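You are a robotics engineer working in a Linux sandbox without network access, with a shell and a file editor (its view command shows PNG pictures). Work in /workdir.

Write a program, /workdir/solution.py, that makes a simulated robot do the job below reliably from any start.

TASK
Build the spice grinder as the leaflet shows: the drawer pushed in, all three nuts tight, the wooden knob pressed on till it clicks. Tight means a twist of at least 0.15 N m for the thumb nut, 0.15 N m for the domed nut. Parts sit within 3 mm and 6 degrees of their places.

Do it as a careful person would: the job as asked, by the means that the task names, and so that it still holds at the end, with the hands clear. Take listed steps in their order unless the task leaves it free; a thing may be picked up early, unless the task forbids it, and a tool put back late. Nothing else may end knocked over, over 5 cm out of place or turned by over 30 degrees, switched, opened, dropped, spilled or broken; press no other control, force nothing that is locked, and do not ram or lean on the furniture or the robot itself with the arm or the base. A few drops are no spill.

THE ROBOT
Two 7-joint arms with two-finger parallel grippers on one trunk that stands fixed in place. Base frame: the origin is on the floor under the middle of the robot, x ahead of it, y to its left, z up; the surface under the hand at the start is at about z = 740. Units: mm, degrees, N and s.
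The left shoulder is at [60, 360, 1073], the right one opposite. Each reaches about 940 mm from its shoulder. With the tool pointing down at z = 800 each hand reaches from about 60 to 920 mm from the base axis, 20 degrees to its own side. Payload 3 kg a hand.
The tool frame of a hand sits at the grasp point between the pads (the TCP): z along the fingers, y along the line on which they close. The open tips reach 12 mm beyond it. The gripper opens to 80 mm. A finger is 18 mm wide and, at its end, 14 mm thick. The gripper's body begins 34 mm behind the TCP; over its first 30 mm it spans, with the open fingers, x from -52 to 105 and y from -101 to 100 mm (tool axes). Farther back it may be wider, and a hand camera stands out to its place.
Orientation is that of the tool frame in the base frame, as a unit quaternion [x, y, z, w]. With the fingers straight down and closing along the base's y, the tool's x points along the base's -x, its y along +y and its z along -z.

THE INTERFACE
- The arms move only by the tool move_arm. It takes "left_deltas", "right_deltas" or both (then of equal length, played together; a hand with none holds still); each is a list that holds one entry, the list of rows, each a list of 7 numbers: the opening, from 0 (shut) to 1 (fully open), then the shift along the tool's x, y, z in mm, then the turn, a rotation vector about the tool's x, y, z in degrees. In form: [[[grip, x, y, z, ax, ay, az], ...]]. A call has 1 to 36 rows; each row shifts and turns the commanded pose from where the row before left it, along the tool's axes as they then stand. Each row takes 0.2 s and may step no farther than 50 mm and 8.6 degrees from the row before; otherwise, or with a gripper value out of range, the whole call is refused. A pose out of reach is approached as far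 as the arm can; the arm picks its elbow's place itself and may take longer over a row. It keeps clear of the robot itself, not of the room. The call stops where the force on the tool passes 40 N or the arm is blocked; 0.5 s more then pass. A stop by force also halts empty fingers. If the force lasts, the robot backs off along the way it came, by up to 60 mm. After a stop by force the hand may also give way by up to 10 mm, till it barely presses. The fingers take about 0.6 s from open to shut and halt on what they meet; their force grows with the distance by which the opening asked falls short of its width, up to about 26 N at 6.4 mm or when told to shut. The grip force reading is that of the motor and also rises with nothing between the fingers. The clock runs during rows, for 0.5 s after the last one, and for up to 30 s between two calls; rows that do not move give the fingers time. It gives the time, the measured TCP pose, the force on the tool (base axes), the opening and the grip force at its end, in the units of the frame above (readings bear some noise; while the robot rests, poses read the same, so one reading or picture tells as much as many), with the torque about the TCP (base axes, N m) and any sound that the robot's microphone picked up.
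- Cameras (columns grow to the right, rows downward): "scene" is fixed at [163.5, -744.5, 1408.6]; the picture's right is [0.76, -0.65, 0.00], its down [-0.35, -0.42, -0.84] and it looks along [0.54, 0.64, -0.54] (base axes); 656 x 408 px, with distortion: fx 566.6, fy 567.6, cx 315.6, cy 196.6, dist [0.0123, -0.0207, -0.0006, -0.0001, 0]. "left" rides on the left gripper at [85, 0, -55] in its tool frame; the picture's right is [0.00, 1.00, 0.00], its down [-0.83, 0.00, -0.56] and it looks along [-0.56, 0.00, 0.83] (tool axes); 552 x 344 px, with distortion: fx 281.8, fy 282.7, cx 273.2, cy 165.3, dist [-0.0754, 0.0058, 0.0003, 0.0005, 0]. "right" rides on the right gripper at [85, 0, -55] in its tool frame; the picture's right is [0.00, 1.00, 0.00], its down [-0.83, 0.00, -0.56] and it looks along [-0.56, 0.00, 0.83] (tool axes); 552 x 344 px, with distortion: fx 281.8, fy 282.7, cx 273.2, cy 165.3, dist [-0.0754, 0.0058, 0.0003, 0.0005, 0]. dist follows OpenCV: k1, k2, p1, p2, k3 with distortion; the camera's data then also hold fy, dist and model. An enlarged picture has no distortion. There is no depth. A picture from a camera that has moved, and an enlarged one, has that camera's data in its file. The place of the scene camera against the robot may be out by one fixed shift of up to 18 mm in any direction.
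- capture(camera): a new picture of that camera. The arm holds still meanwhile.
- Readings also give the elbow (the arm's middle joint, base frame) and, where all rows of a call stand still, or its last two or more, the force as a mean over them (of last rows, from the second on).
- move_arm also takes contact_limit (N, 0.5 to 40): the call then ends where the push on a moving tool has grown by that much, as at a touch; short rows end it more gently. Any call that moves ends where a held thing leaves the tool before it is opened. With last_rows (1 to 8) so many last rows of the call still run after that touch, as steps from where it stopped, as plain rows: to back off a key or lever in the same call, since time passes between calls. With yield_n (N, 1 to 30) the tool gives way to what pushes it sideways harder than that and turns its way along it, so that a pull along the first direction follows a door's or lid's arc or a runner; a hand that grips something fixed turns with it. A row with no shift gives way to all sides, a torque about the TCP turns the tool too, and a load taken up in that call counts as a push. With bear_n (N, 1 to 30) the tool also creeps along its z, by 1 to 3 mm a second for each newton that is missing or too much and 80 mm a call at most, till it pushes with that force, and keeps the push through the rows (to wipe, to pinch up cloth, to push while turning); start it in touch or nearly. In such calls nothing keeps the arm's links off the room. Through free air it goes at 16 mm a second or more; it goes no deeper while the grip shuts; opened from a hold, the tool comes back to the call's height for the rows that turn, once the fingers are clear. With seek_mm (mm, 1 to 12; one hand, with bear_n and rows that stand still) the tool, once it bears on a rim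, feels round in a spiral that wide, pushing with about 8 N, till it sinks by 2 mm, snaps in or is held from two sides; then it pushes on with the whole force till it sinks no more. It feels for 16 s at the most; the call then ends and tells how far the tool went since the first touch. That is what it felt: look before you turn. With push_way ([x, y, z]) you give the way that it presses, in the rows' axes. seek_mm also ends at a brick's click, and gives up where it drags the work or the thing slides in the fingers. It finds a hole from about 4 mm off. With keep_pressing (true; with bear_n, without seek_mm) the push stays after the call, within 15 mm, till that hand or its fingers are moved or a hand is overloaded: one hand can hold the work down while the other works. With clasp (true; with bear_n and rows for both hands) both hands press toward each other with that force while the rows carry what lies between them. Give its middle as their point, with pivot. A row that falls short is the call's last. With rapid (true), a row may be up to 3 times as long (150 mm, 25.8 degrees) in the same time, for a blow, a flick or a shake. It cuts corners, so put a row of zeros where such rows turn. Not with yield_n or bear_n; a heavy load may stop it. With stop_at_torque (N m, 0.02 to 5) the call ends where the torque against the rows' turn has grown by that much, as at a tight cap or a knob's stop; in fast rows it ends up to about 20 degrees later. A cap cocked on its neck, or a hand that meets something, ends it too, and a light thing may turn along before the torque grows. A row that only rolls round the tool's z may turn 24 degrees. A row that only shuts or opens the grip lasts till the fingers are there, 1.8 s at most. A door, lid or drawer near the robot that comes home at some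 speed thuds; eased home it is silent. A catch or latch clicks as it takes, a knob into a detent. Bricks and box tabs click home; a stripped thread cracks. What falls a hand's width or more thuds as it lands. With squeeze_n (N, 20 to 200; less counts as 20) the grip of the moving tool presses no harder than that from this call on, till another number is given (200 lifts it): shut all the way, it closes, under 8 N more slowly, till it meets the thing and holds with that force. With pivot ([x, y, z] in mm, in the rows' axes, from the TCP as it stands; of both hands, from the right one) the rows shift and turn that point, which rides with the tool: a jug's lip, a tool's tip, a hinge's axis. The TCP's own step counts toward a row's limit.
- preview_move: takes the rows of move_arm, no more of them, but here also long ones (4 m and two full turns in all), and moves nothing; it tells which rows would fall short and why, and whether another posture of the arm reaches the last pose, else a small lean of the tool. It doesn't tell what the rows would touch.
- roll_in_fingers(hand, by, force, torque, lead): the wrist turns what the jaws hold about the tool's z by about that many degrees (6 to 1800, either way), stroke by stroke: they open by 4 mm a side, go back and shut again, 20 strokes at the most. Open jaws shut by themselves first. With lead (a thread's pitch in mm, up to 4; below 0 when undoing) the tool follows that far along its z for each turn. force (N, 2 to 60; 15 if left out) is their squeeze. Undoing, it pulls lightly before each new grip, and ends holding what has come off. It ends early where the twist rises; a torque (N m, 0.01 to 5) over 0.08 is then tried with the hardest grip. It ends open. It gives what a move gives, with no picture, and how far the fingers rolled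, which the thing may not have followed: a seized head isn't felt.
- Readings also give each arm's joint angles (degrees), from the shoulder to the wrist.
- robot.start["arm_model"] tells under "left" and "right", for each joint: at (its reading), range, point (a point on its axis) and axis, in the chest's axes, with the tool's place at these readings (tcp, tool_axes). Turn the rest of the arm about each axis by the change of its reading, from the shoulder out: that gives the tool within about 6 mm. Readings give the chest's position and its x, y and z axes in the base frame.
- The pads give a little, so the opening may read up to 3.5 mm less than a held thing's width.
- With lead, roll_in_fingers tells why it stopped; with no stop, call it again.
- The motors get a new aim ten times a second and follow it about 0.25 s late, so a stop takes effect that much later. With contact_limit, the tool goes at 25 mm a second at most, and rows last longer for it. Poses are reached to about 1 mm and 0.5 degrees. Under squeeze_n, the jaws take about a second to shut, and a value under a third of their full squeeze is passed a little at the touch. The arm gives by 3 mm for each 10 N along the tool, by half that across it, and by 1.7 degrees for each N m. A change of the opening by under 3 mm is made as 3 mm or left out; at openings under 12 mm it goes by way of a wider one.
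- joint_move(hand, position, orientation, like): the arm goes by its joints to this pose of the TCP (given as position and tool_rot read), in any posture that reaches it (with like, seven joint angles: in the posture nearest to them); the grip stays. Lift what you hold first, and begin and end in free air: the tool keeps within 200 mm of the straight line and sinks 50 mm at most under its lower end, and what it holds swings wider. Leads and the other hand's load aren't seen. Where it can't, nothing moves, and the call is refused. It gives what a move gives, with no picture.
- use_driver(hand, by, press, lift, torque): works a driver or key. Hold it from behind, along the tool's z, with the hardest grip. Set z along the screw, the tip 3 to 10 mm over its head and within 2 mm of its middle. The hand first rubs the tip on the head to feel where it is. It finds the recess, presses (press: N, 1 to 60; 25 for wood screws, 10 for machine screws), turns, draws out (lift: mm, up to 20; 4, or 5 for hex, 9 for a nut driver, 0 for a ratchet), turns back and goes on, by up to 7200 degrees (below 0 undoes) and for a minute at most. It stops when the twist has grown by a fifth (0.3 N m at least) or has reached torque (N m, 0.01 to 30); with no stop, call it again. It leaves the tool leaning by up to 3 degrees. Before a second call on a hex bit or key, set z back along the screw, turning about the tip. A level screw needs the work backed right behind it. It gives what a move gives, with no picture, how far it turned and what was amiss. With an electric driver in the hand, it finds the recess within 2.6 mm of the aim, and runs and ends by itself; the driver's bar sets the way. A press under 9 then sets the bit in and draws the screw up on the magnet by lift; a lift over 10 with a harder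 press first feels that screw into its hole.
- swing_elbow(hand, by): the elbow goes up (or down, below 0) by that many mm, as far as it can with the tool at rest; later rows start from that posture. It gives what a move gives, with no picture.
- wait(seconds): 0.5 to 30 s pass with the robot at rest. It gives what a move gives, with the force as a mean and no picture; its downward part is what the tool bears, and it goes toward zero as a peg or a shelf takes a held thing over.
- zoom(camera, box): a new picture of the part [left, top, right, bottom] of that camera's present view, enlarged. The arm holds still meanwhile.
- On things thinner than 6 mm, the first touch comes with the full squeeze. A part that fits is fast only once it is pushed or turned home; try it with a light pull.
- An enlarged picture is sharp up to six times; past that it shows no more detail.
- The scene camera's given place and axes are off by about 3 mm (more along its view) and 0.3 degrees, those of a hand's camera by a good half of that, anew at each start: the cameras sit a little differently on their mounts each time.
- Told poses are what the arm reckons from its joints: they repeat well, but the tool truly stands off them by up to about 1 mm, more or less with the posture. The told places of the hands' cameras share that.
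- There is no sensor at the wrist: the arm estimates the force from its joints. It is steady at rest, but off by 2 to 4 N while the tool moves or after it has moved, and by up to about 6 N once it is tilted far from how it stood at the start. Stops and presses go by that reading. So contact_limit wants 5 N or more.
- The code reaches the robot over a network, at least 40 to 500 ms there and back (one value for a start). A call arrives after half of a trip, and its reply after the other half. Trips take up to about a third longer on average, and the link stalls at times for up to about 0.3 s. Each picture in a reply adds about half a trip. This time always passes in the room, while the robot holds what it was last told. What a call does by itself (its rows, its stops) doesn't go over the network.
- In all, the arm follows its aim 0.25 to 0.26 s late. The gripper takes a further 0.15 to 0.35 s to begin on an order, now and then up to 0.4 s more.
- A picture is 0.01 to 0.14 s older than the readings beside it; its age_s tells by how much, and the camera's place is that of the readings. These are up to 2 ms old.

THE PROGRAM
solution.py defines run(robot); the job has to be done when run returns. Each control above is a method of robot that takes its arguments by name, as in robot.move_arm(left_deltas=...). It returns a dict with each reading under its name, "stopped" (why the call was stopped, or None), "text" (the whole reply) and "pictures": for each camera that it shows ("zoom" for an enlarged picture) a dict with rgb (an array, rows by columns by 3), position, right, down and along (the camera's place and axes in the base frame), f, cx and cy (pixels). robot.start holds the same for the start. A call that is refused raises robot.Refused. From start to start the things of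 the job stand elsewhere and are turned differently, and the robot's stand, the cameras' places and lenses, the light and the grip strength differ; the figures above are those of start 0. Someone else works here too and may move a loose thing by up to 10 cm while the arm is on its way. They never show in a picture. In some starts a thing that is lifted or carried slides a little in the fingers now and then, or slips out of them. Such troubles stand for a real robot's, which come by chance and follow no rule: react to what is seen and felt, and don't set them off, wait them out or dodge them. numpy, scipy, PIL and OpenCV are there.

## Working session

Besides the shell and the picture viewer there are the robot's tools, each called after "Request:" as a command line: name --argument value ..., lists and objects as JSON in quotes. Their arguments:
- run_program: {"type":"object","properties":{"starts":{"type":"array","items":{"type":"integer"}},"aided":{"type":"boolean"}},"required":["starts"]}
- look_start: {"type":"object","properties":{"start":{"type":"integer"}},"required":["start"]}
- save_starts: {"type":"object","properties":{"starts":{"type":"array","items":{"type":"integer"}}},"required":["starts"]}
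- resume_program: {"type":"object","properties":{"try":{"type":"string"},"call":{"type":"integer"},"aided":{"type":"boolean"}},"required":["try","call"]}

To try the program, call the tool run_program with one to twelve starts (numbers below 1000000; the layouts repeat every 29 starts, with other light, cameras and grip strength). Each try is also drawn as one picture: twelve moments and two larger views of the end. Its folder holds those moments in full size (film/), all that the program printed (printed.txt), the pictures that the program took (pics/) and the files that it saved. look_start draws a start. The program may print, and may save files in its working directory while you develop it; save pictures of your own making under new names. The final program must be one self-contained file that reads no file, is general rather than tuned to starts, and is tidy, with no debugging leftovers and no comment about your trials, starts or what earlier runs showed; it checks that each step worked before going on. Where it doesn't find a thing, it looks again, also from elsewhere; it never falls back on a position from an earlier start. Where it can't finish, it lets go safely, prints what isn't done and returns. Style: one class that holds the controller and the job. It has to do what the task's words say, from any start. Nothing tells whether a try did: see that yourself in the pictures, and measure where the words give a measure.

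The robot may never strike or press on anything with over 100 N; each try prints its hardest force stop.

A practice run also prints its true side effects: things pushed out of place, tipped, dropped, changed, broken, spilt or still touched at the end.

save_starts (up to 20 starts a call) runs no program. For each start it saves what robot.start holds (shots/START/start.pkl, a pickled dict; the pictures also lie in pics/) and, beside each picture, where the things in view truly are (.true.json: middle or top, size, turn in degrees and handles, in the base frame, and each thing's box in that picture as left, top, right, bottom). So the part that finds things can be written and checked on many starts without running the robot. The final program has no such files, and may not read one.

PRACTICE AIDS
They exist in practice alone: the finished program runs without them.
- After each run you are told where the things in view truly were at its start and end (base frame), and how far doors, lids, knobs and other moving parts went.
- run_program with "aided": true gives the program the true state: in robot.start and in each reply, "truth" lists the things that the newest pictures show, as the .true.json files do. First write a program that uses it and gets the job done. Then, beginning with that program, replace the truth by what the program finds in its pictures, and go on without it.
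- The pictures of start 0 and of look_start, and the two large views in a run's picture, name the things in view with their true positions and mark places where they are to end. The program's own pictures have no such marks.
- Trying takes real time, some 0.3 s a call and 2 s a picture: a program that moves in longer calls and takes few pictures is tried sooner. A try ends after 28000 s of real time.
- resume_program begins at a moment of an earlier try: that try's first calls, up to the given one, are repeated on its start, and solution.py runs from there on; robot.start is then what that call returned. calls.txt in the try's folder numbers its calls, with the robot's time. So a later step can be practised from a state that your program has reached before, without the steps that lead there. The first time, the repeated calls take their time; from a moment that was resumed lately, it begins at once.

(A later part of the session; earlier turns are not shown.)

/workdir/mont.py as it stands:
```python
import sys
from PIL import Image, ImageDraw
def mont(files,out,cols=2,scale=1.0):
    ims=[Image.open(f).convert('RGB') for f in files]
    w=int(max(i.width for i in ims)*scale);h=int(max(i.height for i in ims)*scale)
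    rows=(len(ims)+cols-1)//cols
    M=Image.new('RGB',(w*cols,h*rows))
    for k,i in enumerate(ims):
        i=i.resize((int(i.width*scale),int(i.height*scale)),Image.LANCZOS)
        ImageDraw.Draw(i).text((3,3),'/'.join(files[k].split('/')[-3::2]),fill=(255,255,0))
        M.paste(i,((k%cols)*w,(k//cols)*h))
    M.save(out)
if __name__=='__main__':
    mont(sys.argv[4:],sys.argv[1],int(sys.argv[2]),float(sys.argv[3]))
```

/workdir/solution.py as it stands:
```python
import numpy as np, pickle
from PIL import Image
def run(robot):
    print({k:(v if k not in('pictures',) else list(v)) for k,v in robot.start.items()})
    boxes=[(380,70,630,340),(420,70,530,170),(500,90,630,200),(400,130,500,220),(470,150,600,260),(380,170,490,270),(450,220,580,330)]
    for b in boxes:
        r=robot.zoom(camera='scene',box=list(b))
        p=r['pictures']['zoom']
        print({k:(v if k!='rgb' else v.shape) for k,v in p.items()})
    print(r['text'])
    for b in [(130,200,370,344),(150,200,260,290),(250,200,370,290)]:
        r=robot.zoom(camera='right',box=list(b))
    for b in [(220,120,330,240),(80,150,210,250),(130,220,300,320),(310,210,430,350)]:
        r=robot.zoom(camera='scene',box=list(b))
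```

View /workdir/m1.png

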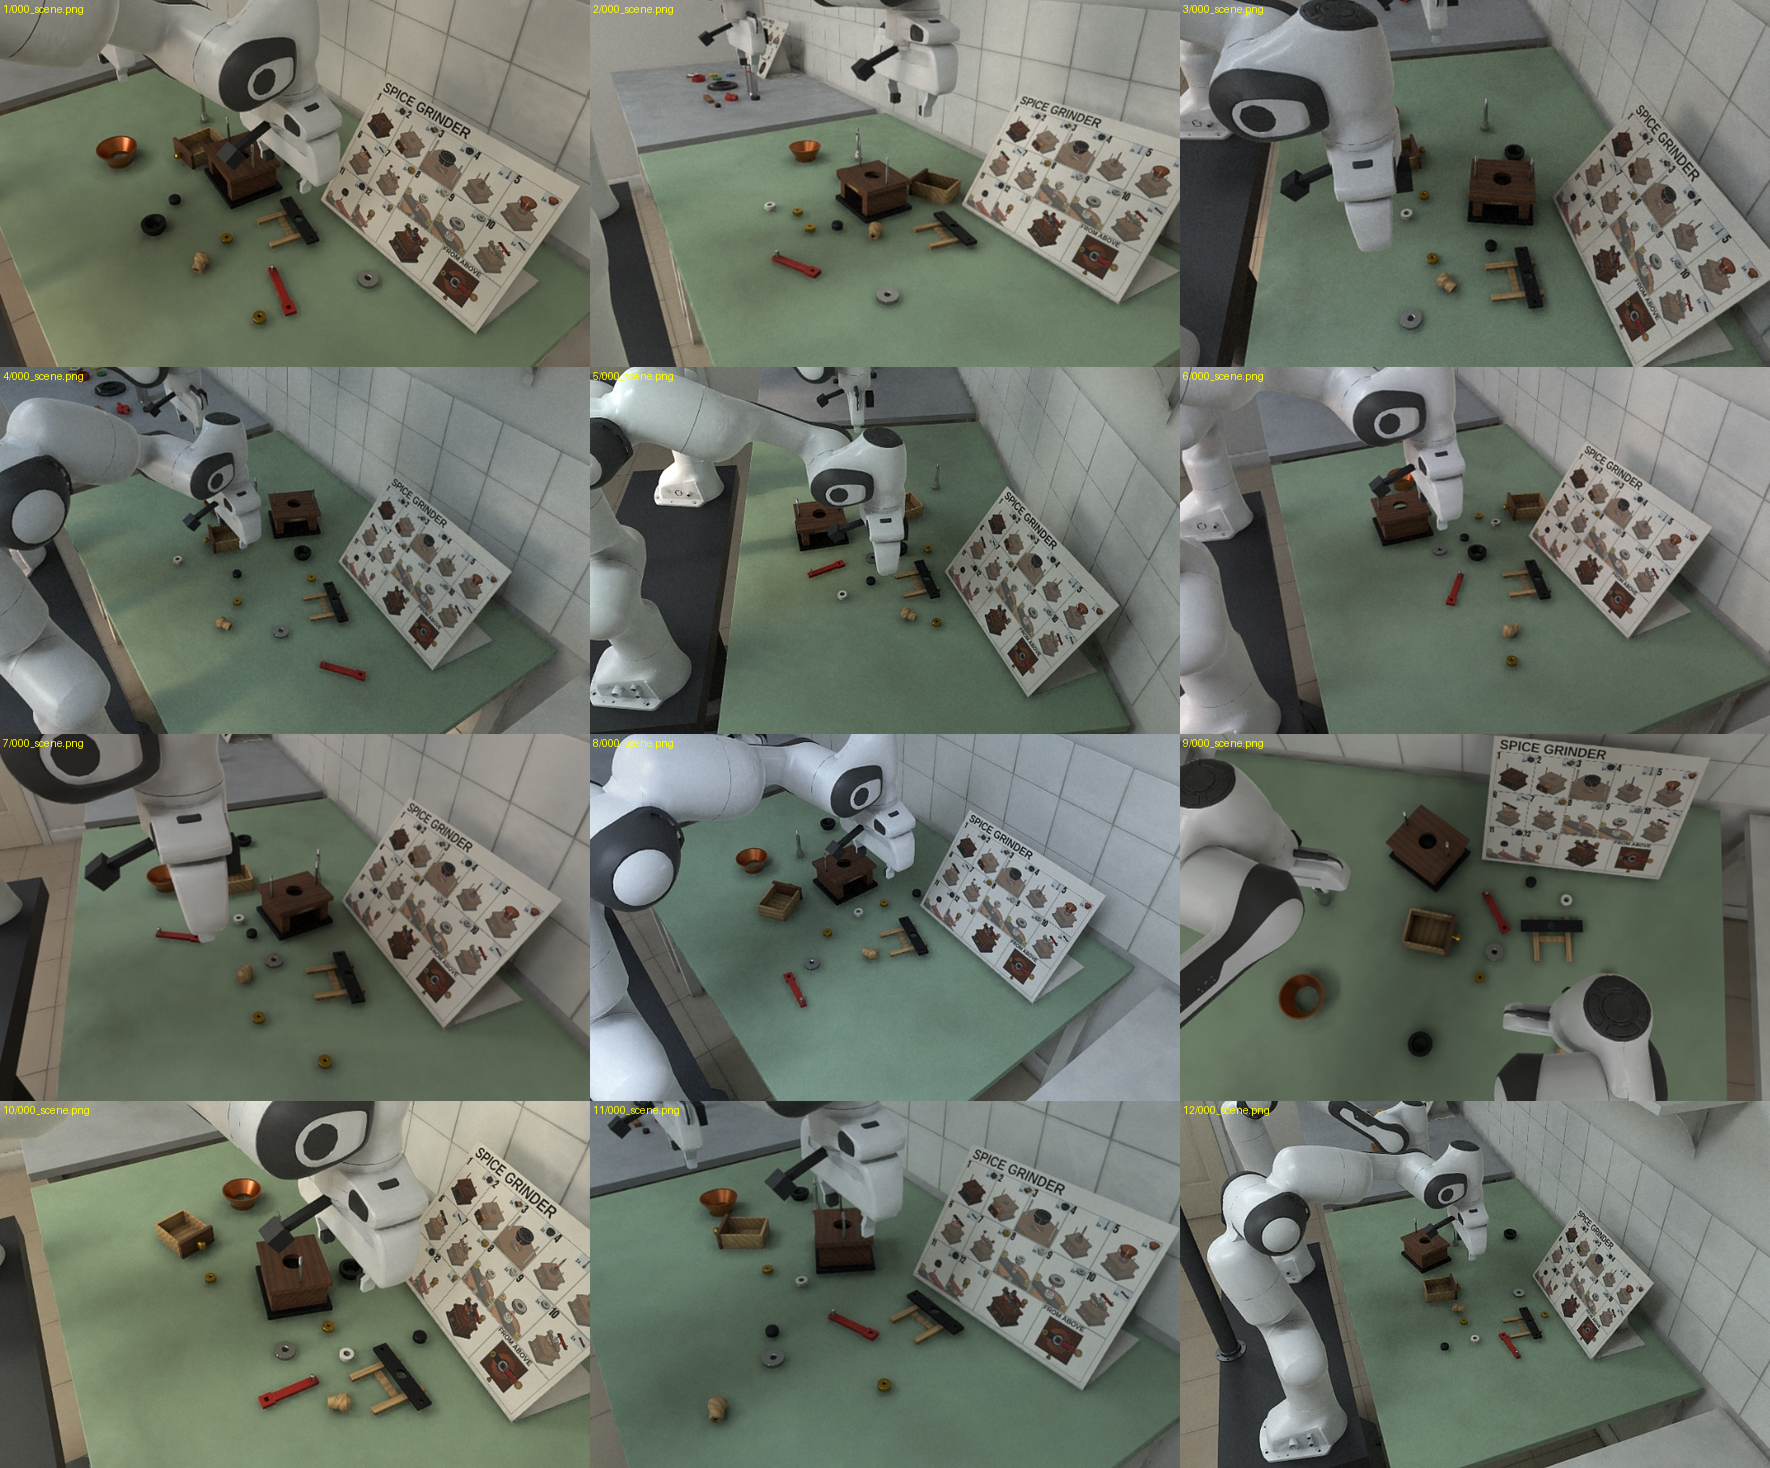

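```bash
cd /workdir; cat > lib0.py <<'E'
import numpy as np, cv2, time, json, pickle
from scipy.spatial.transform import Rotation as Rot
def Rz(a): return Rot.from_euler('z',a,degrees=True).as_matrix()
def Ry(a): return Rot.from_euler('y',a,degrees=True).as_matrix()
def Rx(a): return Rot.from_euler('x',a,degrees=True).as_matrix()
DOWN=np.diag([-1.,1,-1])
def down(yaw,tilt=0): return Rz(yaw)@DOWN@Ry(tilt)
CAMP=np.array([85.,0,-55]); CAMA=np.array([-0.5623,0,0.827])
class B:
    def __init__(s,robot):
        s.robot=robot; s.r=robot.start; s.grip={'left':1.,'right':1.}; s.truth={}
        for h in s.grip:
            g=s.r[h+'_finger_gap']; s.grip[h]=0. if s.r[h+'_finger_force']>5 else min(1,g/80)
        s.note(s.r); s.n=0
    def note(s,r):
        if 'left_position' in r: s.r=r
        seen={}
        for t in r.get('truth',[]) or []:
            seen.setdefault(t['name'],[]).append(t)
        s.truth.update(seen)
        return r
    def T(s,n,k=0): return s.truth[n][k]
    def pose(s,h): return np.array(s.r[h+'_position'],float),Rot.from_quat(s.r[h+'_tool_rot']).as_matrix()
    def rows(s,h,targets,step=45,grip=None,ang=8):
        p,R=s.pose(h); out=[]; g=s.grip[h] if grip is None else grip
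        for p1,R1 in targets:
            p1=np.array(p1,float)
            if R1 is None: R1=R
            rv=Rot.from_matrix(R.T@R1).as_rotvec(degrees=True)
            n=max(1,int(np.ceil(max(np.linalg.norm(p1-p)/step,np.linalg.norm(rv)/ang))))
            d=(p1-p)/n; dR=Rot.from_rotvec(rv/n,degrees=True).as_matrix()
            for i in range(n):
                out.append([g,*map(float,R.T@d),*map(float,rv/n)]); R=R@dR
            p=p1
        return out
    def play(s,h,rows,**kw):
        for i in range(0,len(rows),36):
            t=time.time()
            r=s.note(s.robot.move_arm(**{h+'_deltas':[rows[i:i+36]]},**kw)); s.n+=1
            s.grip[h]=rows[i:i+36][-1][0]
            print(f"[{r['clock']:.1f}] {h} p{r[h+'_position']} F{r[h+'_wrist_force']} T{r[h+'_wrist_torque']} gap {r[h+'_finger_gap']} f {r[h+'_finger_force']} stop {r['stopped']} {s.extra(r)}")
            if r['stopped']: break
        return r
    def extra(s,r):
        return ' | '.join(l for l in r['text'].split('\n') if not l.startswith(('left_','right_','chest','clock')))
    def go(s,h,*targets,step=45,grip=None,**kw):
        return s.play(h,s.rows(h,targets,step,grip),**kw)
    def setgrip(s,h,mm,**kw): return s.play(h,[[mm/80,0,0,0,0,0,0]],**kw)
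    def campose(s,target,yaw,tilt,dist):
        R=down(yaw,tilt); c=np.array(target,float)-R@CAMA*dist
        return c-R@CAMP,R
    def shot(s,cam):
        r=s.note(s.robot.capture(camera=cam)); return r['pictures'][cam]
    def zoom(s,cam,box):
        r=s.note(s.robot.zoom(camera=cam,box=[int(b) for b in box])); return r['pictures']['zoom']
E
cat > e1.py <<'E'
def run(robot):
    b=B(robot)
    t=time.time()
    r=b.go('left',([450,300,1000],down(0)))
    print(r['text']); print(list(r), list(r['pictures']), time.time()-t)
    r=b.go('left',([450,300,1000],down(0)));r=b.go('left',([450,300,1000],down(0)))
    print(robot.preview_move(left_deltas=[[[1,-800,0,0,0,0,0]]]))
    def view(h,n,yaw,tilt,dist,k=0,dz=0,z=2.0):
        T=b.T(n,k); c=np.array(T['centre'])+[0,0,dz]
        p,R=b.campose(c,yaw,tilt,dist)
        p0,_=b.pose(h)
        b.go(h,([p0[0],p0[1],max(p0[2],930)],None),([p[0],p[1],max(p[2],930)],R),(p,R))
        b.zoom(h,[273-276/z,165-172/z,273+276/z,165+172/z])
    b.go('right',([400,-400,1050],down(0)))
    view('left','copper hopper',0,34,220,z=1.5)
    view('left','copper hopper',0,-20,260,z=2)
    view('left','grinder drawer',0,34,250,z=1.2)
    view('left','cone shaft',0,-25,250,z=2.2)
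    view('left','cone shaft',0,34,200,dz=50,z=5)
    view('left','spice grinder case',0,34,250,z=1.1)
    view('left','spice grinder case',0,-25,330,z=1.4)
    view('left','grinding ring',0,34,170,z=2.5)
    view('left','grinding ring',0,-20,260,z=4)
E
cat lib0.py e1.py > solution.py
```

```text
(no output)
```

Request:
run_program --starts '[1]' --aided true

```text
start 1: the program ran to its end; ended at 31 s after 23 calls; force stops 0; side effects: none; picture: runs/003_start1/film.png
truly, at the start (base frame, mm): spice grinder case middle [707.0, 21.0, 813.0], turned -96.0 degrees; grinder drawer middle [674.0, 173.0, 762.0], turned -89.0 degrees; grinding ring middle [474.0, 0.0, 751.0], turned 90.0 degrees; cone shaft middle [759.0, 292.0, 791.0], turned -108.0 degrees; copper hopper middle [505.0, 264.0, 761.0], turned 15.0 degrees; iron bridge middle [729.0, -166.0, 754.0], turned -102.0 degrees; white bushing middle [835.0, 12.0, 747.0], turned -68.0 degrees; notched collar middle [745.0, -362.0, 744.0], turned 55.0 degrees; red crank middle [596.0, -285.0, 752.0], turned 74.0 degrees; thumb nut middle [529.0, -314.0, 747.0], turned 17.0 degrees; thumb nut middle [579.0, -118.0, 747.0], turned 94.0 degrees; domed nut middle [546.0, 50.0, 749.0], turned 24.0 degrees; wooden knob middle [504.0, -146.0, 754.0], turned -142.0 degrees; grinder parts rest middle [702.0, -160.0, 745.0], turned -102.0 degrees; leaflet middle [909.0, -348.0, 873.0], turned -90.0 degrees
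truly, at the end (base frame, mm): spice grinder case middle [707.0, 21.0, 813.0], turned -96.0 degrees; grinder drawer middle [674.0, 173.0, 762.0], turned -89.0 degrees; grinding ring middle [474.0, 0.0, 751.0], turned 90.0 degrees; cone shaft middle [759.0, 292.0, 791.0], turned -108.0 degrees; copper hopper middle [505.0, 264.0, 761.0], turned 15.0 degrees; iron bridge middle [729.0, -166.0, 754.0], turned -102.0 degrees; white bushing middle [835.0, 12.0, 747.0], turned -68.0 degrees; notched collar middle [745.0, -362.0, 744.0], turned 55.0 degrees; red crank middle [596.0, -285.0, 752.0], turned 74.0 degrees; thumb nut middle [529.0, -314.0, 747.0], turned 17.0 degrees; thumb nut middle [579.0, -118.0, 747.0], turned 94.0 degrees; domed nut middle [546.0, 50.0, 749.0], turned 24.0 degrees; wooden knob middle [504.0, -146.0, 754.0], turned -142.0 degrees; grinder parts rest middle [702.0, -160.0, 745.0], turned -102.0 degrees
 [740.0, 754.0]}, {'name': 'domed nut', 'centre': [546.0, 50.0, 749.0], 'size': [26.0, 26.0, 19.0], 'yaw': 24.0, 'tilt': 0, 'foot_top_z': [740.0, 759.0]}, {'name': 'wooden knob', 'centre': [504.0, -146.0, 754.0], 'size': [30.0, 30.0, 37.0], 'yaw': -142.0, 'tilt': 80, 'foot_top_z': [736.0, 772.0]}, {'name': 'grinder parts rest', 'centre': [702.0, -160.0, 745.0], 'size': [84.0, 104.0, 10.0], 'yaw': -102.0, 'tilt': 0, 'foot_top_z': [740.0, 750.0]}, {'name': 'leaflet', 'centre': [909.0, -348.0, 873.0], 'size': [420.0, 193.0, 265.0], 'yaw': -90.0, 'tilt': 0, 'foot_top_z': [740.0, 1005.0]}], 'pictures': {}}
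[4.7] right p[399.2, -399.1, 1050.1] F[0.3, -0.1, -0.9] T[0.1, -0.07, -0.05] gap 80.0 f 0.0 stop None right joints allow a turn about the tool's z of: [180.0, -260.0]
[6.6] left p[543.6, 264.5, 888.5] F[0.6, 0.8, -1.0] T[0.01, -0.02, 0.39] gap 80.0 f 0.0 stop None left joints allow a turn about the tool's z of: [260.0, -120.0]
[10.3] left p[392.5, 262.5, 889.5] F[0.8, 0.0, -0.1] T[-0.03, -0.05, 0.09] gap 80.0 f 0.0 stop None left joints allow a turn about the tool's z of: [160.0, -40.0]
[14.7] left p[711.6, 174.0, 918.5] F[-0.7, 0.9, -1.3] T[-0.05, -0.06, 0.34] gap 80.0 f 0.1 stop None left joints allow a turn about the tool's z of: [0.0, -10.0]
[17.7] left p[645.7, 291.6, 904.6] F[0.1, -1.2, 0.0] T[0.16, -0.16, 0.1] gap 80.0 f 0.1 stop None left joints allow a turn about the tool's z of: [270.0, -160.0]
[20.3] left p[769.7, 291.3, 945.0] F[-0.5, -1.3, -0.4] T[0.1, -0.15, 0.2] gap 80.0 f 0.1 stop None left hand out of reach, approached as far as the arm can: row 8 (row 8: the arm is stretched; short by 10.0 mm and 4.0 degrees) | left joints allow a turn about the tool's z of: [220.0, -120.0]
[21.7] left p[767.8, 281.5, 944.9] F[-0.3, 0.0, 0.0] T[-0.03, -0.19, 0.08] gap 80.0 f 0.0 stop None left hand out of reach, approached as far as the arm can: row 2 (row 2: the arm is stretched; short by 29.0 mm and 1.0 degrees) | left joints allow a turn about the tool's z of: [220.0, -110.0]
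[25.1] left p[524.9, 19.6, 967.9] F[-0.8, 0.5, -1.5] T[-0.16, -0.22, 0.24] gap 80.0 f 0.1 stop None left joints allow a turn about the tool's z of: [280.0, -50.0]
[28.1] left p[513.5, 1.1, 827.3] F[-0.8, -0.2, -0.7] T[-0.2, -0.15, 0.06] gap 80.0 f 0.0 stop None left joints allow a turn about the tool's z of: [270.0, -100.0]
[31.1] left p[360.7, 1.7, 879.8] F[0.2, 0.5, -0.2] T[-0.21, -0.19, -0.03] gap 80.0 f 0.0 stop None left joints allow a turn about the tool's z of: [300.0, -20.0]
```

```bash
cd /workdir; cut -c1-600 runs/003_start1/printed.txt | head -36; ls runs/003_start1/pics | head -40; P=runs/003_start1/pics; python mont.py m1.png 3 1 $P/*_zoom.png
```

```text
[1.4] left p[450.2, 299.4, 998.9] F[0.7, -1.3, -0.3] T[-0.02, -0.1, 0.06] gap 80.0 f 0.2 stop None left joints allow a turn about the tool's z of: [260.0, -150.0]
clock: 1.4
left_position: [450.2, 299.4, 998.9]
left_tool_rot: [0.001, 1.0, -0.001, 0.0]
left_wrist_force: [0.7, -1.3, -0.3]
left_wrist_torque: [-0.02, -0.1, 0.06]
left_finger_gap: 80.0
left_finger_force: 0.2
left_joint angles: [11.1, -21.0, -2.4, 152.3, -0.9, 48.6, 9.4]
left_elbow: [25.0, 369.9, 1397.8]
right_position: [615.2, -271.7, 1022.4]
right_tool_rot: [0.0, 1.0, 0.0, 0.0]
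right_wrist_force: [1.6, -0.1, -0.5]
right_wrist_torque: [0.09, 0.21, 0.02]
right_finger_gap: 80.0
right_finger_force: 0.1
right_joint angles: [5.0, 5.3, 4.2, 119.4, -0.5, 55.3, 9.4]
right_elbow: [170.1, -344.0, 1379.9]
left joints allow a turn about the tool's z of: [260.0, -150.0]
chest position: [0.3, -0.2, 1073.0]
chest axes: [[1.0, 0.0001, -0.0002], [-0.0001, 1.0, 0.0002], [0.0002, -0.0002, 1.0]]
['stopped', 'text', 'clock', 'left_position', 'left_tool_rot', 'left_wrist_force', 'left_wrist_torque', 'left_finger_gap', 'left_finger_force', 'left_joint angles', 'left_elbow', 'right_position', 'right_tool_rot', 'right_wrist_force', 'right_wrist_torque', 'right_finger_gap', 'right_finger_force', 'right_joint angles', 'right_elbow', "left joints allow a turn about the tool's z of", 'chest position', 'chest axes', 'truth', 'pictures'] [] 0.34098124504089355
[2.1] left p[449.2, 300.3, 1000.7] F[1.6, 0.4, -1.1] T[-0.15, 0.13, 0.04] gap 80.0 f 0.0 stop None left joints allow a turn about the tool's z of: [260.0, -150.0]
[2.9] left p[451.0, 300.7, 1000.6] F[0.7, -0.1, -1.2] T[0.09, 0.02, 0.1] gap 80.0 f 0.1 stop None left joints allow a turn about the tool's z of: [260.0, -150.0]
{'stopped': None, 'text': 'left hand would fall short: row 1 (row 1: the arm is stretched; short by 398.0 mm and 0.0 degrees; no clear posture reaches the last pose from here)', 'left hand would fall short': 'row 1 (row 1: the arm is stretched; short by 398.0 mm and 0.0 degrees; no clear posture reaches the last pose from here)', 'truth': [{'name': 'spice grinder case', 'centre': [707.0, 21.0, 813.0], 'size': [148.0, 132.0, 147.0], 'yaw': -96.0, 'tilt': 0, 'foot_top_z': [740.0, 887.0]}, {'name': 'grinder drawer', 'centre': [674.0, 173.0, 762.0], 'size': [90.0, 126.0, 45.0], 'yaw': -89.0, 'tilt
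[4.7] right p[399.2, -399.1, 1050.1] F[0.3, -0.1, -0.9] T[0.1, -0.07, -0.05] gap 80.0 f 0.0 stop None right joints allow a turn about the tool's z of: [180.0, -260.0]
[6.6] left p[543.6, 264.5, 888.5] F[0.6, 0.8, -1.0] T[0.01, -0.02, 0.39] gap 80.0 f 0.0 stop None left joints allow a turn about the tool's z of: [260.0, -120.0]
[10.3] left p[392.5, 262.5, 889.5] F[0.8, 0.0, -0.1] T[-0.03, -0.05, 0.09] gap 80.0 f 0.0 stop None left joints allow a turn about the tool's z of: [160.0, -40.0]
[14.7] left p[711.6, 174.0, 918.5] F[-0.7, 0.9, -1.3] T[-0.05, -0.06, 0.34] gap 80.0 f 0.1 stop None left joints allow a turn about the tool's z of: [0.0, -10.0]
[17.7] left p[645.7, 291.6, 904.6] F[0.1, -1.2, 0.0] T[0.16, -0.16, 0.1] gap 80.0 f 0.1 stop None left joints allow a turn about the tool's z of: [270.0, -160.0]
[20.3] left p[769.7, 291.3, 945.0] F[-0.5, -1.3, -0.4] T[0.1, -0.15, 0.2] gap 80.0 f 0.1 stop None left hand out of reach, approached as far as the arm can: row 8 (row 8: the arm is stretched; short by 10.0 mm and 4.0 degrees) | left joints allow a turn about the tool's z of: [220.0, -120.0]
[21.7] left p[767.8, 281.5, 944.9] F[-0.3, 0.0, 0.0] T[-0.03, -0.19, 0.08] gap 80.0 f 0.0 stop None left hand out of reach, approached as far as the arm can: row 2 (row 2: the arm is stretched; short by 29.0 mm and 1.0 degrees) | left joints allow a turn about the tool's z of: [220.0, -110.0]
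[25.1] left p[524.9, 19.6, 967.9] F[-0.8, 0.5, -1.5] T[-0.16, -0.22, 0.24] gap 80.0 f 0.1 stop None left joints allow a turn about the tool's z of: [280.0, -50.0]
[28.1] left p[513.5, 1.1, 827.3] F[-0.8, -0.2, -0.7] T[-0.2, -0.15, 0.06] gap 80.0 f 0.0 stop None left joints allow a turn about the tool's z of: [270.0, -100.0]
[31.1] left p[360.7, 1.7, 879.8] F[0.2, 0.5, -0.2] T[-0.21, -0.19, -0.03] gap 80.0 f 0.0 stop None left joints allow a turn about the tool's z of: [300.0, -20.0]
000_left.json
000_left.png
000_right.json
000_right.png
000_scene.json
000_scene.png
008_zoom.json
008_zoom.png
010_zoom.json
010_zoom.png
013_zoom.json
013_zoom.png
015_zoom.json
015_zoom.png
018_zoom.json
018_zoom.png
020_zoom.json
020_zoom.png
022_zoom.json
022_zoom.png
025_zoom.json
025_zoom.png
027_zoom.json
027_zoom.png
```

View /workdir/m1.png

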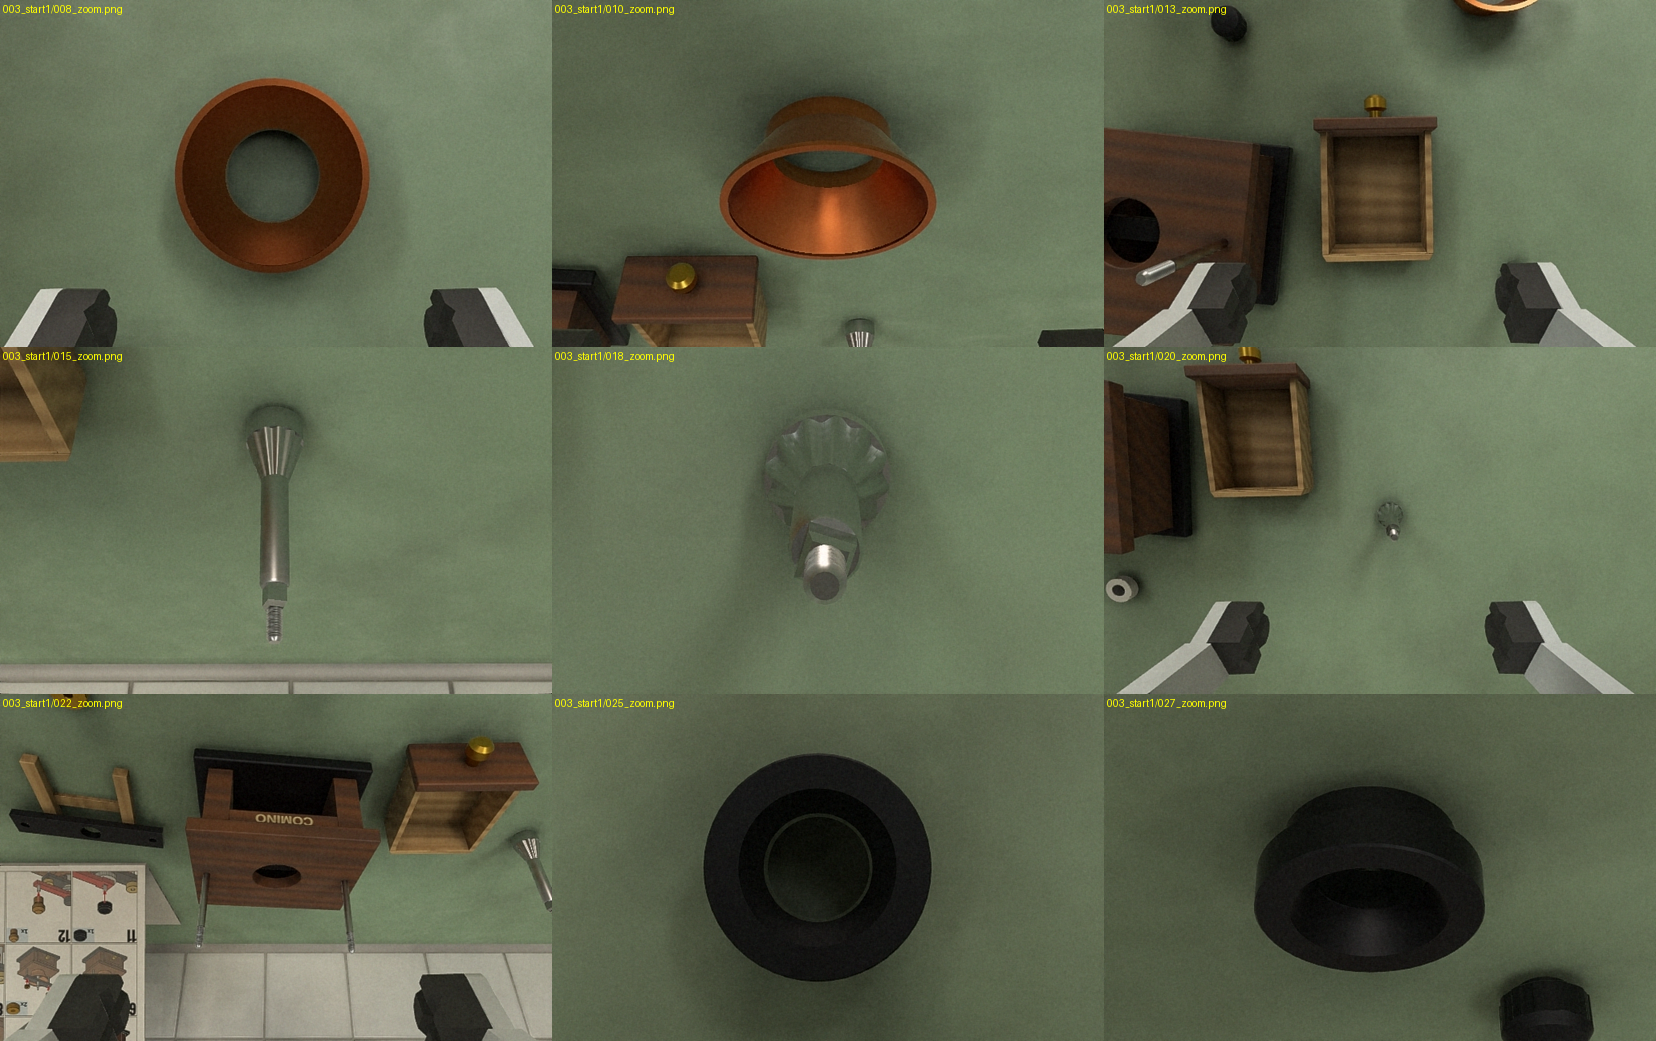

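```bash
cd /workdir; python - <<'E'
s=open('lib0.py').read()
s=s.replace("if not l.startswith(('left_','right_','chest','clock')))","if not l.startswith(('left_','right_','chest','clock','left joints','right joints')))")
open('lib0.py','w').write(s)
E
cat > e1.py <<'E'
def run(robot):
    b=B(robot)
    def view(h,n,yaw,tilt,dist,k=0,dz=0,z=2.0,c=None):
        T=b.T(n,k); c=np.array(T['centre'] if c is None else c)+[0,0,dz]
        p,R=b.campose(c,yaw,tilt,dist)
        p0,_=b.pose(h)
        b.go(h,([p0[0],p0[1],max(p0[2],930)],None),([p[0],p[1],max(p[2],930)],R),(p,R))
        b.zoom(h,[273-276/z,165-172/z,273+276/z,165+172/z])
    b.go('left',([450,400,1000],down(0)))
    for i in range(6): b.play('left',[[1,0,0,0,0,0,0]])
    for i in range(6): b.play('left',[[1,0.3,0,0,0,0,0]])
    for i in range(6): b.play('left',[[1,0,0,0.3,0,0,0]])
    b.play('left',[[1,0,0,0,0,0,0]]*6)
    view('right','iron bridge',0,10,220,z=1.4)
    view('right','notched collar',0,0,180,z=3)
    view('right','red crank',0,34,180,z=1.5)
    view('right','red crank',0,-20,240,z=2)
    view('right','wooden knob',0,34,160,z=3)
    view('right','wooden knob',-52,-20,240,z=5)
    view('right','thumb nut',0,-20,240,z=6)
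    view('right','domed nut',0,-20,240,z=6)
    view('right','white bushing',60,-10,230,z=6)
    b.go('right',([450,-250,1000],down(0)))
    b.go('left',([500,150,900],down(0)))
    p,R=b.campose([500,150,950],90,-56,400)
    print(p)
    b.go('right',(p,R)); b.zoom('right',[100,50,450,280])
    b.go('left',([500,150,900],down(90)));  b.zoom('right',[100,50,450,280])
    b.setgrip('left',20);  b.zoom('right',[200,130,350,240])
E
cat lib0.py e1.py > solution.py
```

```text
(no output)
```

Request:
run_program --starts '[1]' --aided true

```text
start 1: the program ran to its end; ended at 56 s after 46 calls; force stops 0; side effects: none; picture: runs/004_start1/film.png
truly, at the start (base frame, mm): spice grinder case middle [707.0, 21.0, 813.0], turned -96.0 degrees; grinder drawer middle [674.0, 173.0, 762.0], turned -89.0 degrees; grinding ring middle [474.0, 0.0, 751.0], turned 90.0 degrees; cone shaft middle [759.0, 292.0, 791.0], turned -108.0 degrees; copper hopper middle [505.0, 264.0, 761.0], turned 15.0 degrees; iron bridge middle [729.0, -166.0, 754.0], turned -102.0 degrees; white bushing middle [835.0, 12.0, 747.0], turned -68.0 degrees; notched collar middle [745.0, -362.0, 744.0], turned 55.0 degrees; red crank middle [596.0, -285.0, 752.0], turned 74.0 degrees; thumb nut middle [529.0, -314.0, 747.0], turned 17.0 degrees; thumb nut middle [579.0, -118.0, 747.0], turned 94.0 degrees; domed nut middle [546.0, 50.0, 749.0], turned 24.0 degrees; wooden knob middle [504.0, -146.0, 754.0], turned -142.0 degrees; grinder parts rest middle [702.0, -160.0, 745.0], turned -102.0 degrees; leaflet middle [909.0, -348.0, 873.0], turned -90.0 degrees
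truly, at the end (base frame, mm): spice grinder case middle [707.0, 21.0, 813.0], turned -96.0 degrees; grinder drawer middle [674.0, 173.0, 762.0], turned -89.0 degrees; grinding ring middle [474.0, 0.0, 751.0], turned 90.0 degrees; cone shaft middle [759.0, 292.0, 791.0], turned -108.0 degrees; copper hopper middle [505.0, 264.0, 761.0], turned 15.0 degrees; iron bridge middle [729.0, -166.0, 754.0], turned -102.0 degrees; white bushing middle [835.0, 12.0, 747.0], turned -68.0 degrees; notched collar middle [745.0, -362.0, 744.0], turned 55.0 degrees; red crank middle [596.0, -285.0, 752.0], turned 74.0 degrees; thumb nut middle [529.0, -314.0, 747.0], turned 17.0 degrees; thumb nut middle [579.0, -118.0, 747.0], turned 94.0 degrees; domed nut middle [546.0, 50.0, 749.0], turned 24.0 degrees; wooden knob middle [504.0, -146.0, 754.0], turned -142.0 degrees; grinder parts rest middle [702.0, -160.0, 745.0], turned -102.0 degrees
.2, 0.03, 0.08] gap 80.0 f 0.0 stop None 
[9.2] left p[448.8, 399.8, 999.4] F[0.9, 0.8, -0.6] T[-0.21, 0.04, 0.06] gap 80.0 f 0.0 stop None 
[10.0] left p[448.8, 399.8, 999.4] F[0.9, 0.8, -0.7] T[-0.2, 0.03, 0.06] gap 80.0 f 0.1 stop None 
[10.8] left p[448.8, 399.8, 999.4] F[0.9, 0.8, -0.7] T[-0.2, 0.02, 0.06] gap 80.0 f 0.1 stop None 
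[11.5] left p[448.8, 399.8, 999.4] F[0.8, 0.8, -0.7] T[-0.2, 0.03, 0.07] gap 80.0 f 0.0 stop None 
[12.2] left p[448.8, 399.8, 999.4] F[0.8, 0.8, -0.7] T[-0.21, 0.03, 0.06] gap 80.0 f 0.1 stop None 
[13.0] left p[448.8, 399.8, 999.4] F[0.8, 0.8, -0.6] T[-0.2, 0.03, 0.06] gap 80.0 f 0.0 stop None 
[13.8] left p[448.8, 399.8, 998.4] F[0.8, 0.2, -0.4] T[-0.23, 0.06, 0.09] gap 80.0 f 0.1 stop None 
[14.5] left p[448.8, 399.8, 998.5] F[0.8, 0.2, -0.5] T[-0.23, 0.07, 0.1] gap 80.0 f 0.1 stop None 
[15.2] left p[448.8, 399.8, 998.5] F[0.8, 0.2, -0.4] T[-0.23, 0.06, 0.1] gap 80.0 f 0.0 stop None 
[17.0] left p[448.8, 399.8, 998.5] F[0.8, 0.2, -0.4] T[-0.24, 0.06, 0.1] gap 80.0 f 0.0 stop None 
[18.7] right p[713.2, -165.2, 887.3] F[0.7, -0.2, -0.8] T[0.07, 0.05, 0.13] gap 80.0 f 0.1 stop None 
[21.3] right p[728.8, -362.7, 836.4] F[-1.0, 0.3, -0.2] T[-0.02, -0.2, 0.17] gap 80.0 f 0.1 stop None 
[24.1] right p[634.7, -285.2, 838.8] F[1.5, 0.3, -0.3] T[0.14, 0.26, 0.07] gap 80.0 f 0.2 stop None 
[27.2] right p[499.8, -284.3, 870.4] F[-0.7, -0.9, 0.0] T[-0.03, 0.03, 0.1] gap 80.0 f 0.0 stop None 
[30.4] right p[543.8, -146.5, 820.0] F[1.8, -1.1, -0.8] T[0.2, 0.33, 0.09] gap 80.0 f 0.1 stop None 
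[34.2] right p[444.2, -69.6, 871.6] F[-0.1, -0.1, -0.3] T[-0.08, -0.04, 0.09] gap 80.0 f 0.1 stop None 
[37.3] right p[433.8, -315.0, 864.9] F[0.6, -0.1, 1.1] T[-0.01, 0.12, 0.26] gap 80.0 f 0.1 stop None 
[40.7] right p[449.9, 51.6, 867.3] F[-0.6, 0.1, 0.9] T[-0.03, -0.22, 0.09] gap 80.0 f 0.0 stop None 
[43.9] right p[801.8, -47.8, 872.6] F[0.9, -0.8, 0.0] T[0.09, 0.01, 0.11] gap 80.0 f 0.0 stop None 
[46.7] right p[449.7, -251.2, 998.1] F[1.5, 0.2, -0.8] T[-0.15, 0.14, 0.02] gap 80.0 f 0.1 stop None 
[48.7] left p[499.8, 150.5, 900.1] F[0.2, 0.1, 0.3] T[-0.13, -0.03, -0.05] gap 80.0 f 0.0 stop None 
[ 500.         -156.89083356  988.22646563]
[51.8] right p[499.9, -157.0, 988.8] F[4.1, -2.2, -1.4] T[0.13, 0.35, 0.28] gap 80.0 f 0.1 stop None 
[54.8] left p[499.9, 150.7, 900.0] F[0.7, 0.7, -0.1] T[-0.22, -0.1, 0.09] gap 80.0 f 0.0 stop None 
[56.3] left p[499.8, 150.5, 900.0] F[0.8, 0.8, -0.2] T[-0.23, -0.09, 0.09] gap 20.5 f 0.1 stop None
```

```bash
cd /workdir; P=$(ls -d runs/* | tail -1); cut -c1-200 $P/printed.txt | head -22; python mont.py m1.png 3 1 $P/pics/*_zoom.png
```

```text
[1.8] left p[450.1, 400.2, 999.2] F[1.6, -0.1, -1.2] T[-0.11, 0.21, 0.06] gap 80.0 f 0.1 stop None 
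[2.5] left p[450.0, 400.2, 999.2] F[1.0, 0.6, -1.7] T[-0.18, 0.1, 0.09] gap 80.0 f 0.2 stop None 
[3.3] left p[450.1, 400.1, 999.3] F[1.0, 0.6, -1.8] T[-0.19, 0.12, 0.09] gap 80.0 f 0.2 stop None 
[4.0] left p[450.1, 400.1, 999.2] F[1.1, 0.6, -1.8] T[-0.18, 0.11, 0.09] gap 80.0 f 0.0 stop None 
[4.8] left p[450.1, 400.1, 999.2] F[1.0, 0.6, -1.8] T[-0.19, 0.12, 0.09] gap 80.0 f 0.1 stop None 
[5.5] left p[450.1, 400.1, 999.2] F[1.0, 0.6, -1.7] T[-0.18, 0.11, 0.08] gap 80.0 f 0.1 stop None 
[6.2] left p[450.1, 400.1, 999.2] F[1.0, 0.7, -1.8] T[-0.19, 0.12, 0.08] gap 80.0 f 0.1 stop None 
[7.0] left p[450.1, 400.1, 999.2] F[1.0, 0.7, -1.7] T[-0.19, 0.11, 0.09] gap 80.0 f 0.2 stop None 
[7.8] left p[450.1, 400.1, 999.2] F[1.0, 0.7, -1.7] T[-0.19, 0.12, 0.09] gap 80.0 f 0.0 stop None 
[8.5] left p[448.7, 399.8, 999.5] F[0.8, 0.8, -0.7] T[-0.2, 0.03, 0.08] gap 80.0 f 0.0 stop None 
[9.2] left p[448.8, 399.8, 999.4] F[0.9, 0.8, -0.6] T[-0.21, 0.04, 0.06] gap 80.0 f 0.0 stop None 
[10.0] left p[448.8, 399.8, 999.4] F[0.9, 0.8, -0.7] T[-0.2, 0.03, 0.06] gap 80.0 f 0.1 stop None 
[10.8] left p[448.8, 399.8, 999.4] F[0.9, 0.8, -0.7] T[-0.2, 0.02, 0.06] gap 80.0 f 0.1 stop None 
[11.5] left p[448.8, 399.8, 999.4] F[0.8, 0.8, -0.7] T[-0.2, 0.03, 0.07] gap 80.0 f 0.0 stop None 
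[12.2] left p[448.8, 399.8, 999.4] F[0.8, 0.8, -0.7] T[-0.21, 0.03, 0.06] gap 80.0 f 0.1 stop None 
[13.0] left p[448.8, 399.8, 999.4] F[0.8, 0.8, -0.6] T[-0.2, 0.03, 0.06] gap 80.0 f 0.0 stop None 
[13.8] left p[448.8, 399.8, 998.4] F[0.8, 0.2, -0.4] T[-0.23, 0.06, 0.09] gap 80.0 f 0.1 stop None 
[14.5] left p[448.8, 399.8, 998.5] F[0.8, 0.2, -0.5] T[-0.23, 0.07, 0.1] gap 80.0 f 0.1 stop None 
[15.2] left p[448.8, 399.8, 998.5] F[0.8, 0.2, -0.4] T[-0.23, 0.06, 0.1] gap 80.0 f 0.0 stop None 
[17.0] left p[448.8, 399.8, 998.5] F[0.8, 0.2, -0.4] T[-0.24, 0.06, 0.1] gap 80.0 f 0.0 stop None 
[18.7] right p[713.2, -165.2, 887.3] F[0.7, -0.2, -0.8] T[0.07, 0.05, 0.13] gap 80.0 f 0.1 stop None 
[21.3] right p[728.8, -362.7, 836.4] F[-1.0, 0.3, -0.2] T[-0.02, -0.2, 0.17] gap 80.0 f 0.1 stop None 
```

View /workdir/m1.png

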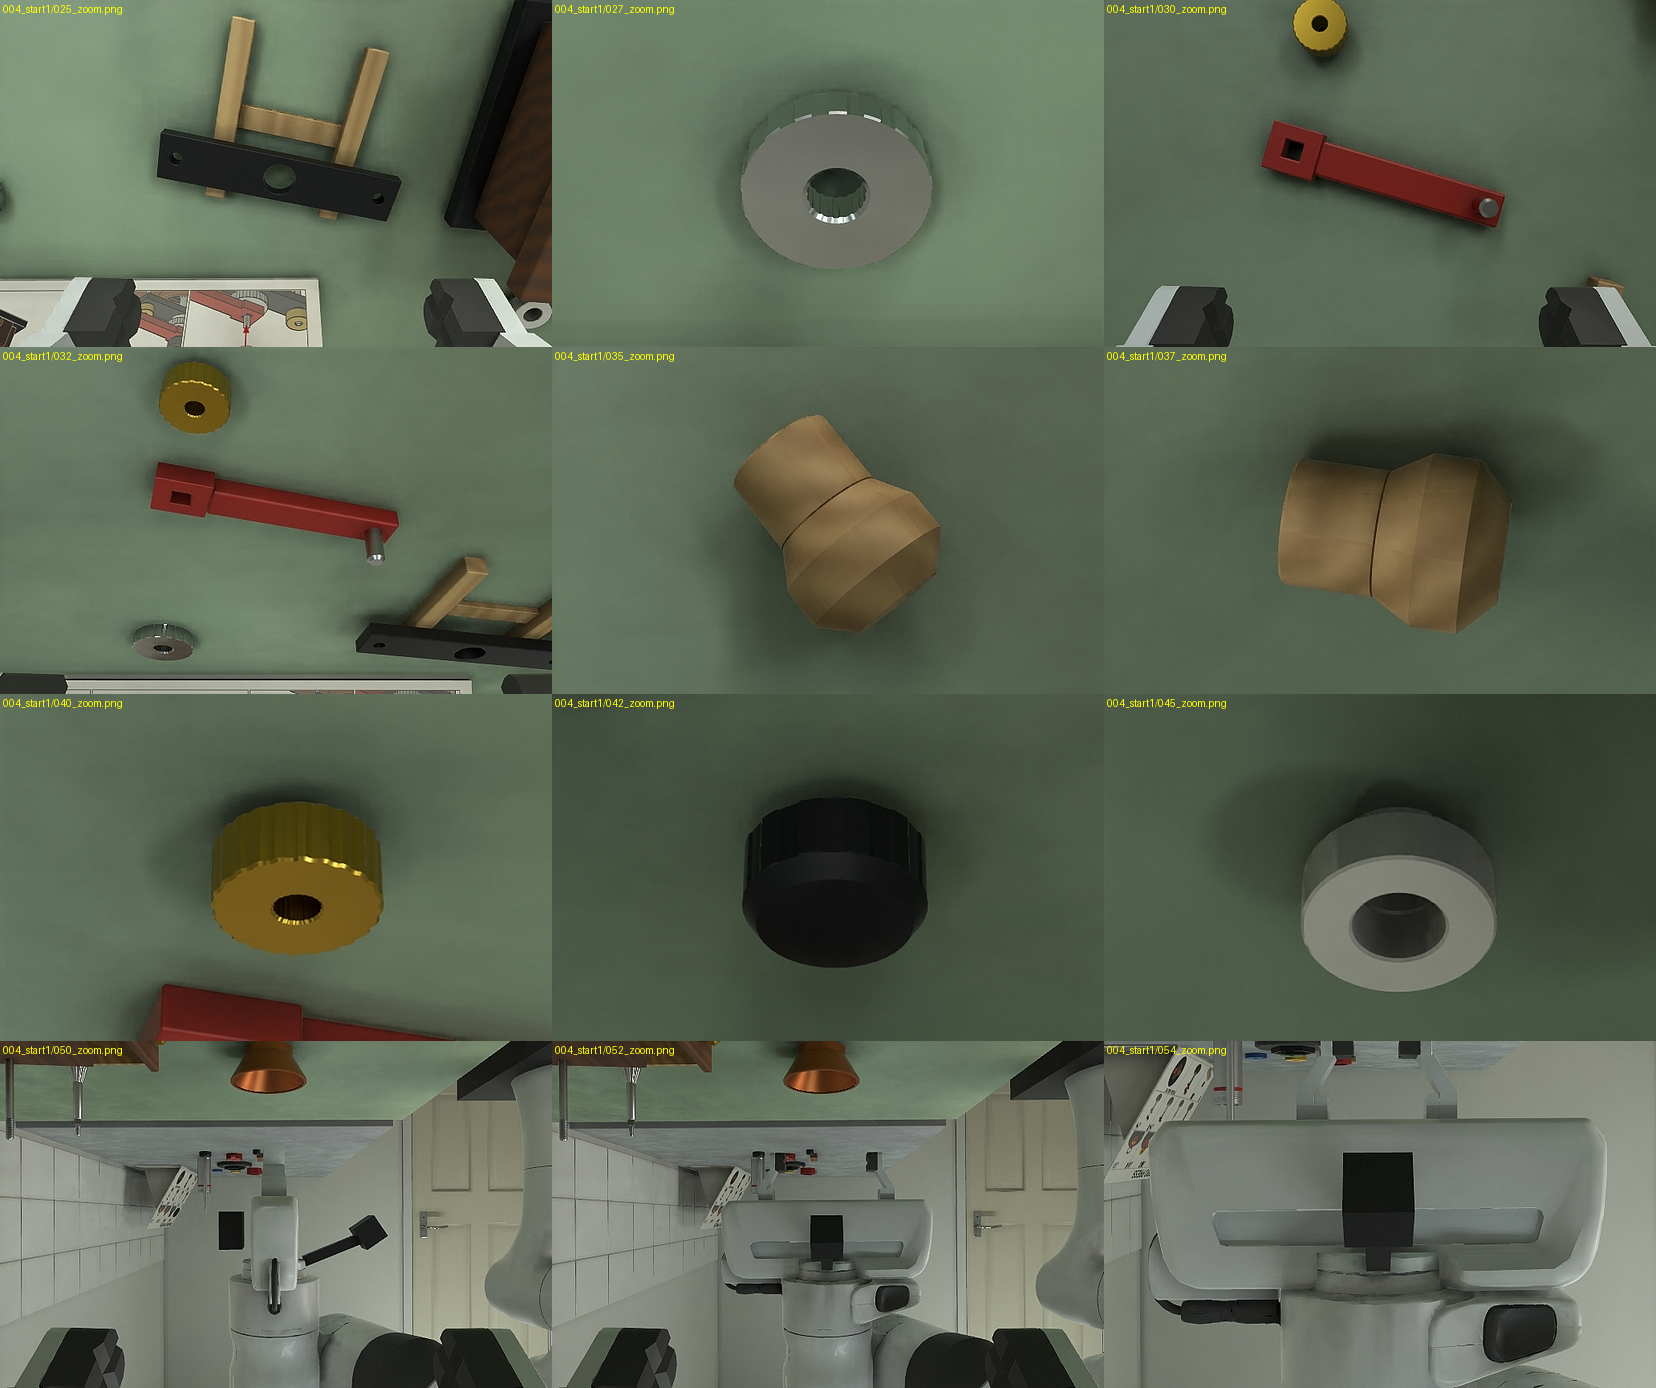

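```bash
cd /workdir; cat > e1.py <<'E'
def run(robot):
    b=B(robot)
    def view(h,c,yaw,tilt,dist,z=2.0):
        p,R=b.campose(c,yaw,tilt,dist)
        p0,_=b.pose(h)
        b.go(h,([p0[0],p0[1],max(p0[2],930)],None),([p[0],p[1],max(p[2],930)],R),(p,R))
        b.zoom(h,[273-276/z,165-172/z,273+276/z,165+172/z])
    h='right'
    b.go('left',([350,450,1050],down(0)))
    view('left',[505,264,761],-60,-46,300,4.5)
    view('left',[759,292,791],-10,-46,330,3)
    view('left',[759,292,828],-10,-46,330,6)
    view('left',[674,173,762],-90,-44,300,3.3)
    view('left',[674,173,762],0,-40,300,4)
    b.go('left',([350,450,1050],down(0)))
    view(h,[707,21,813],-6,-46,350,2.2)
    view(h,[707,81,860],-6,-46,330,6)
    view(h,[707,21,813],84,-40,350,2.2)
    view(h,[474,0,751],80,-46,280,6)
    view(h,[596,-285,752],-16,-44,280,3.5)
    view(h,[835,12,747],80,-40,330,6)
    view(h,[707,21,820],60,15,200,1.3)
    b.go(h,([550,-150,950],down(0)))
    rng=np.random.default_rng(0)
    c=np.array([550,-150,950.]); R=down(0)
    for mode in (0,1,2):
      for i in range(8):
        d=rng.normal(size=3); d*=[20,20,3][mode]/np.linalg.norm(d)
        n=[1,8,3][mode]
        r=robot.move_arm(right_deltas=[[[1,*(R.T@d/n),0,0,0]]*n]); c=c+d
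        e=np.array(r['right_position'])-c
        r2=robot.wait(seconds=1); e2=np.array(r2['right_position'])-c
        print('E',mode,np.round(d,1),np.round(e,1),np.round(e2,1),r['right_tool_rot'])
E
cat lib0.py e1.py > solution.py
```

```text
(no output)
```

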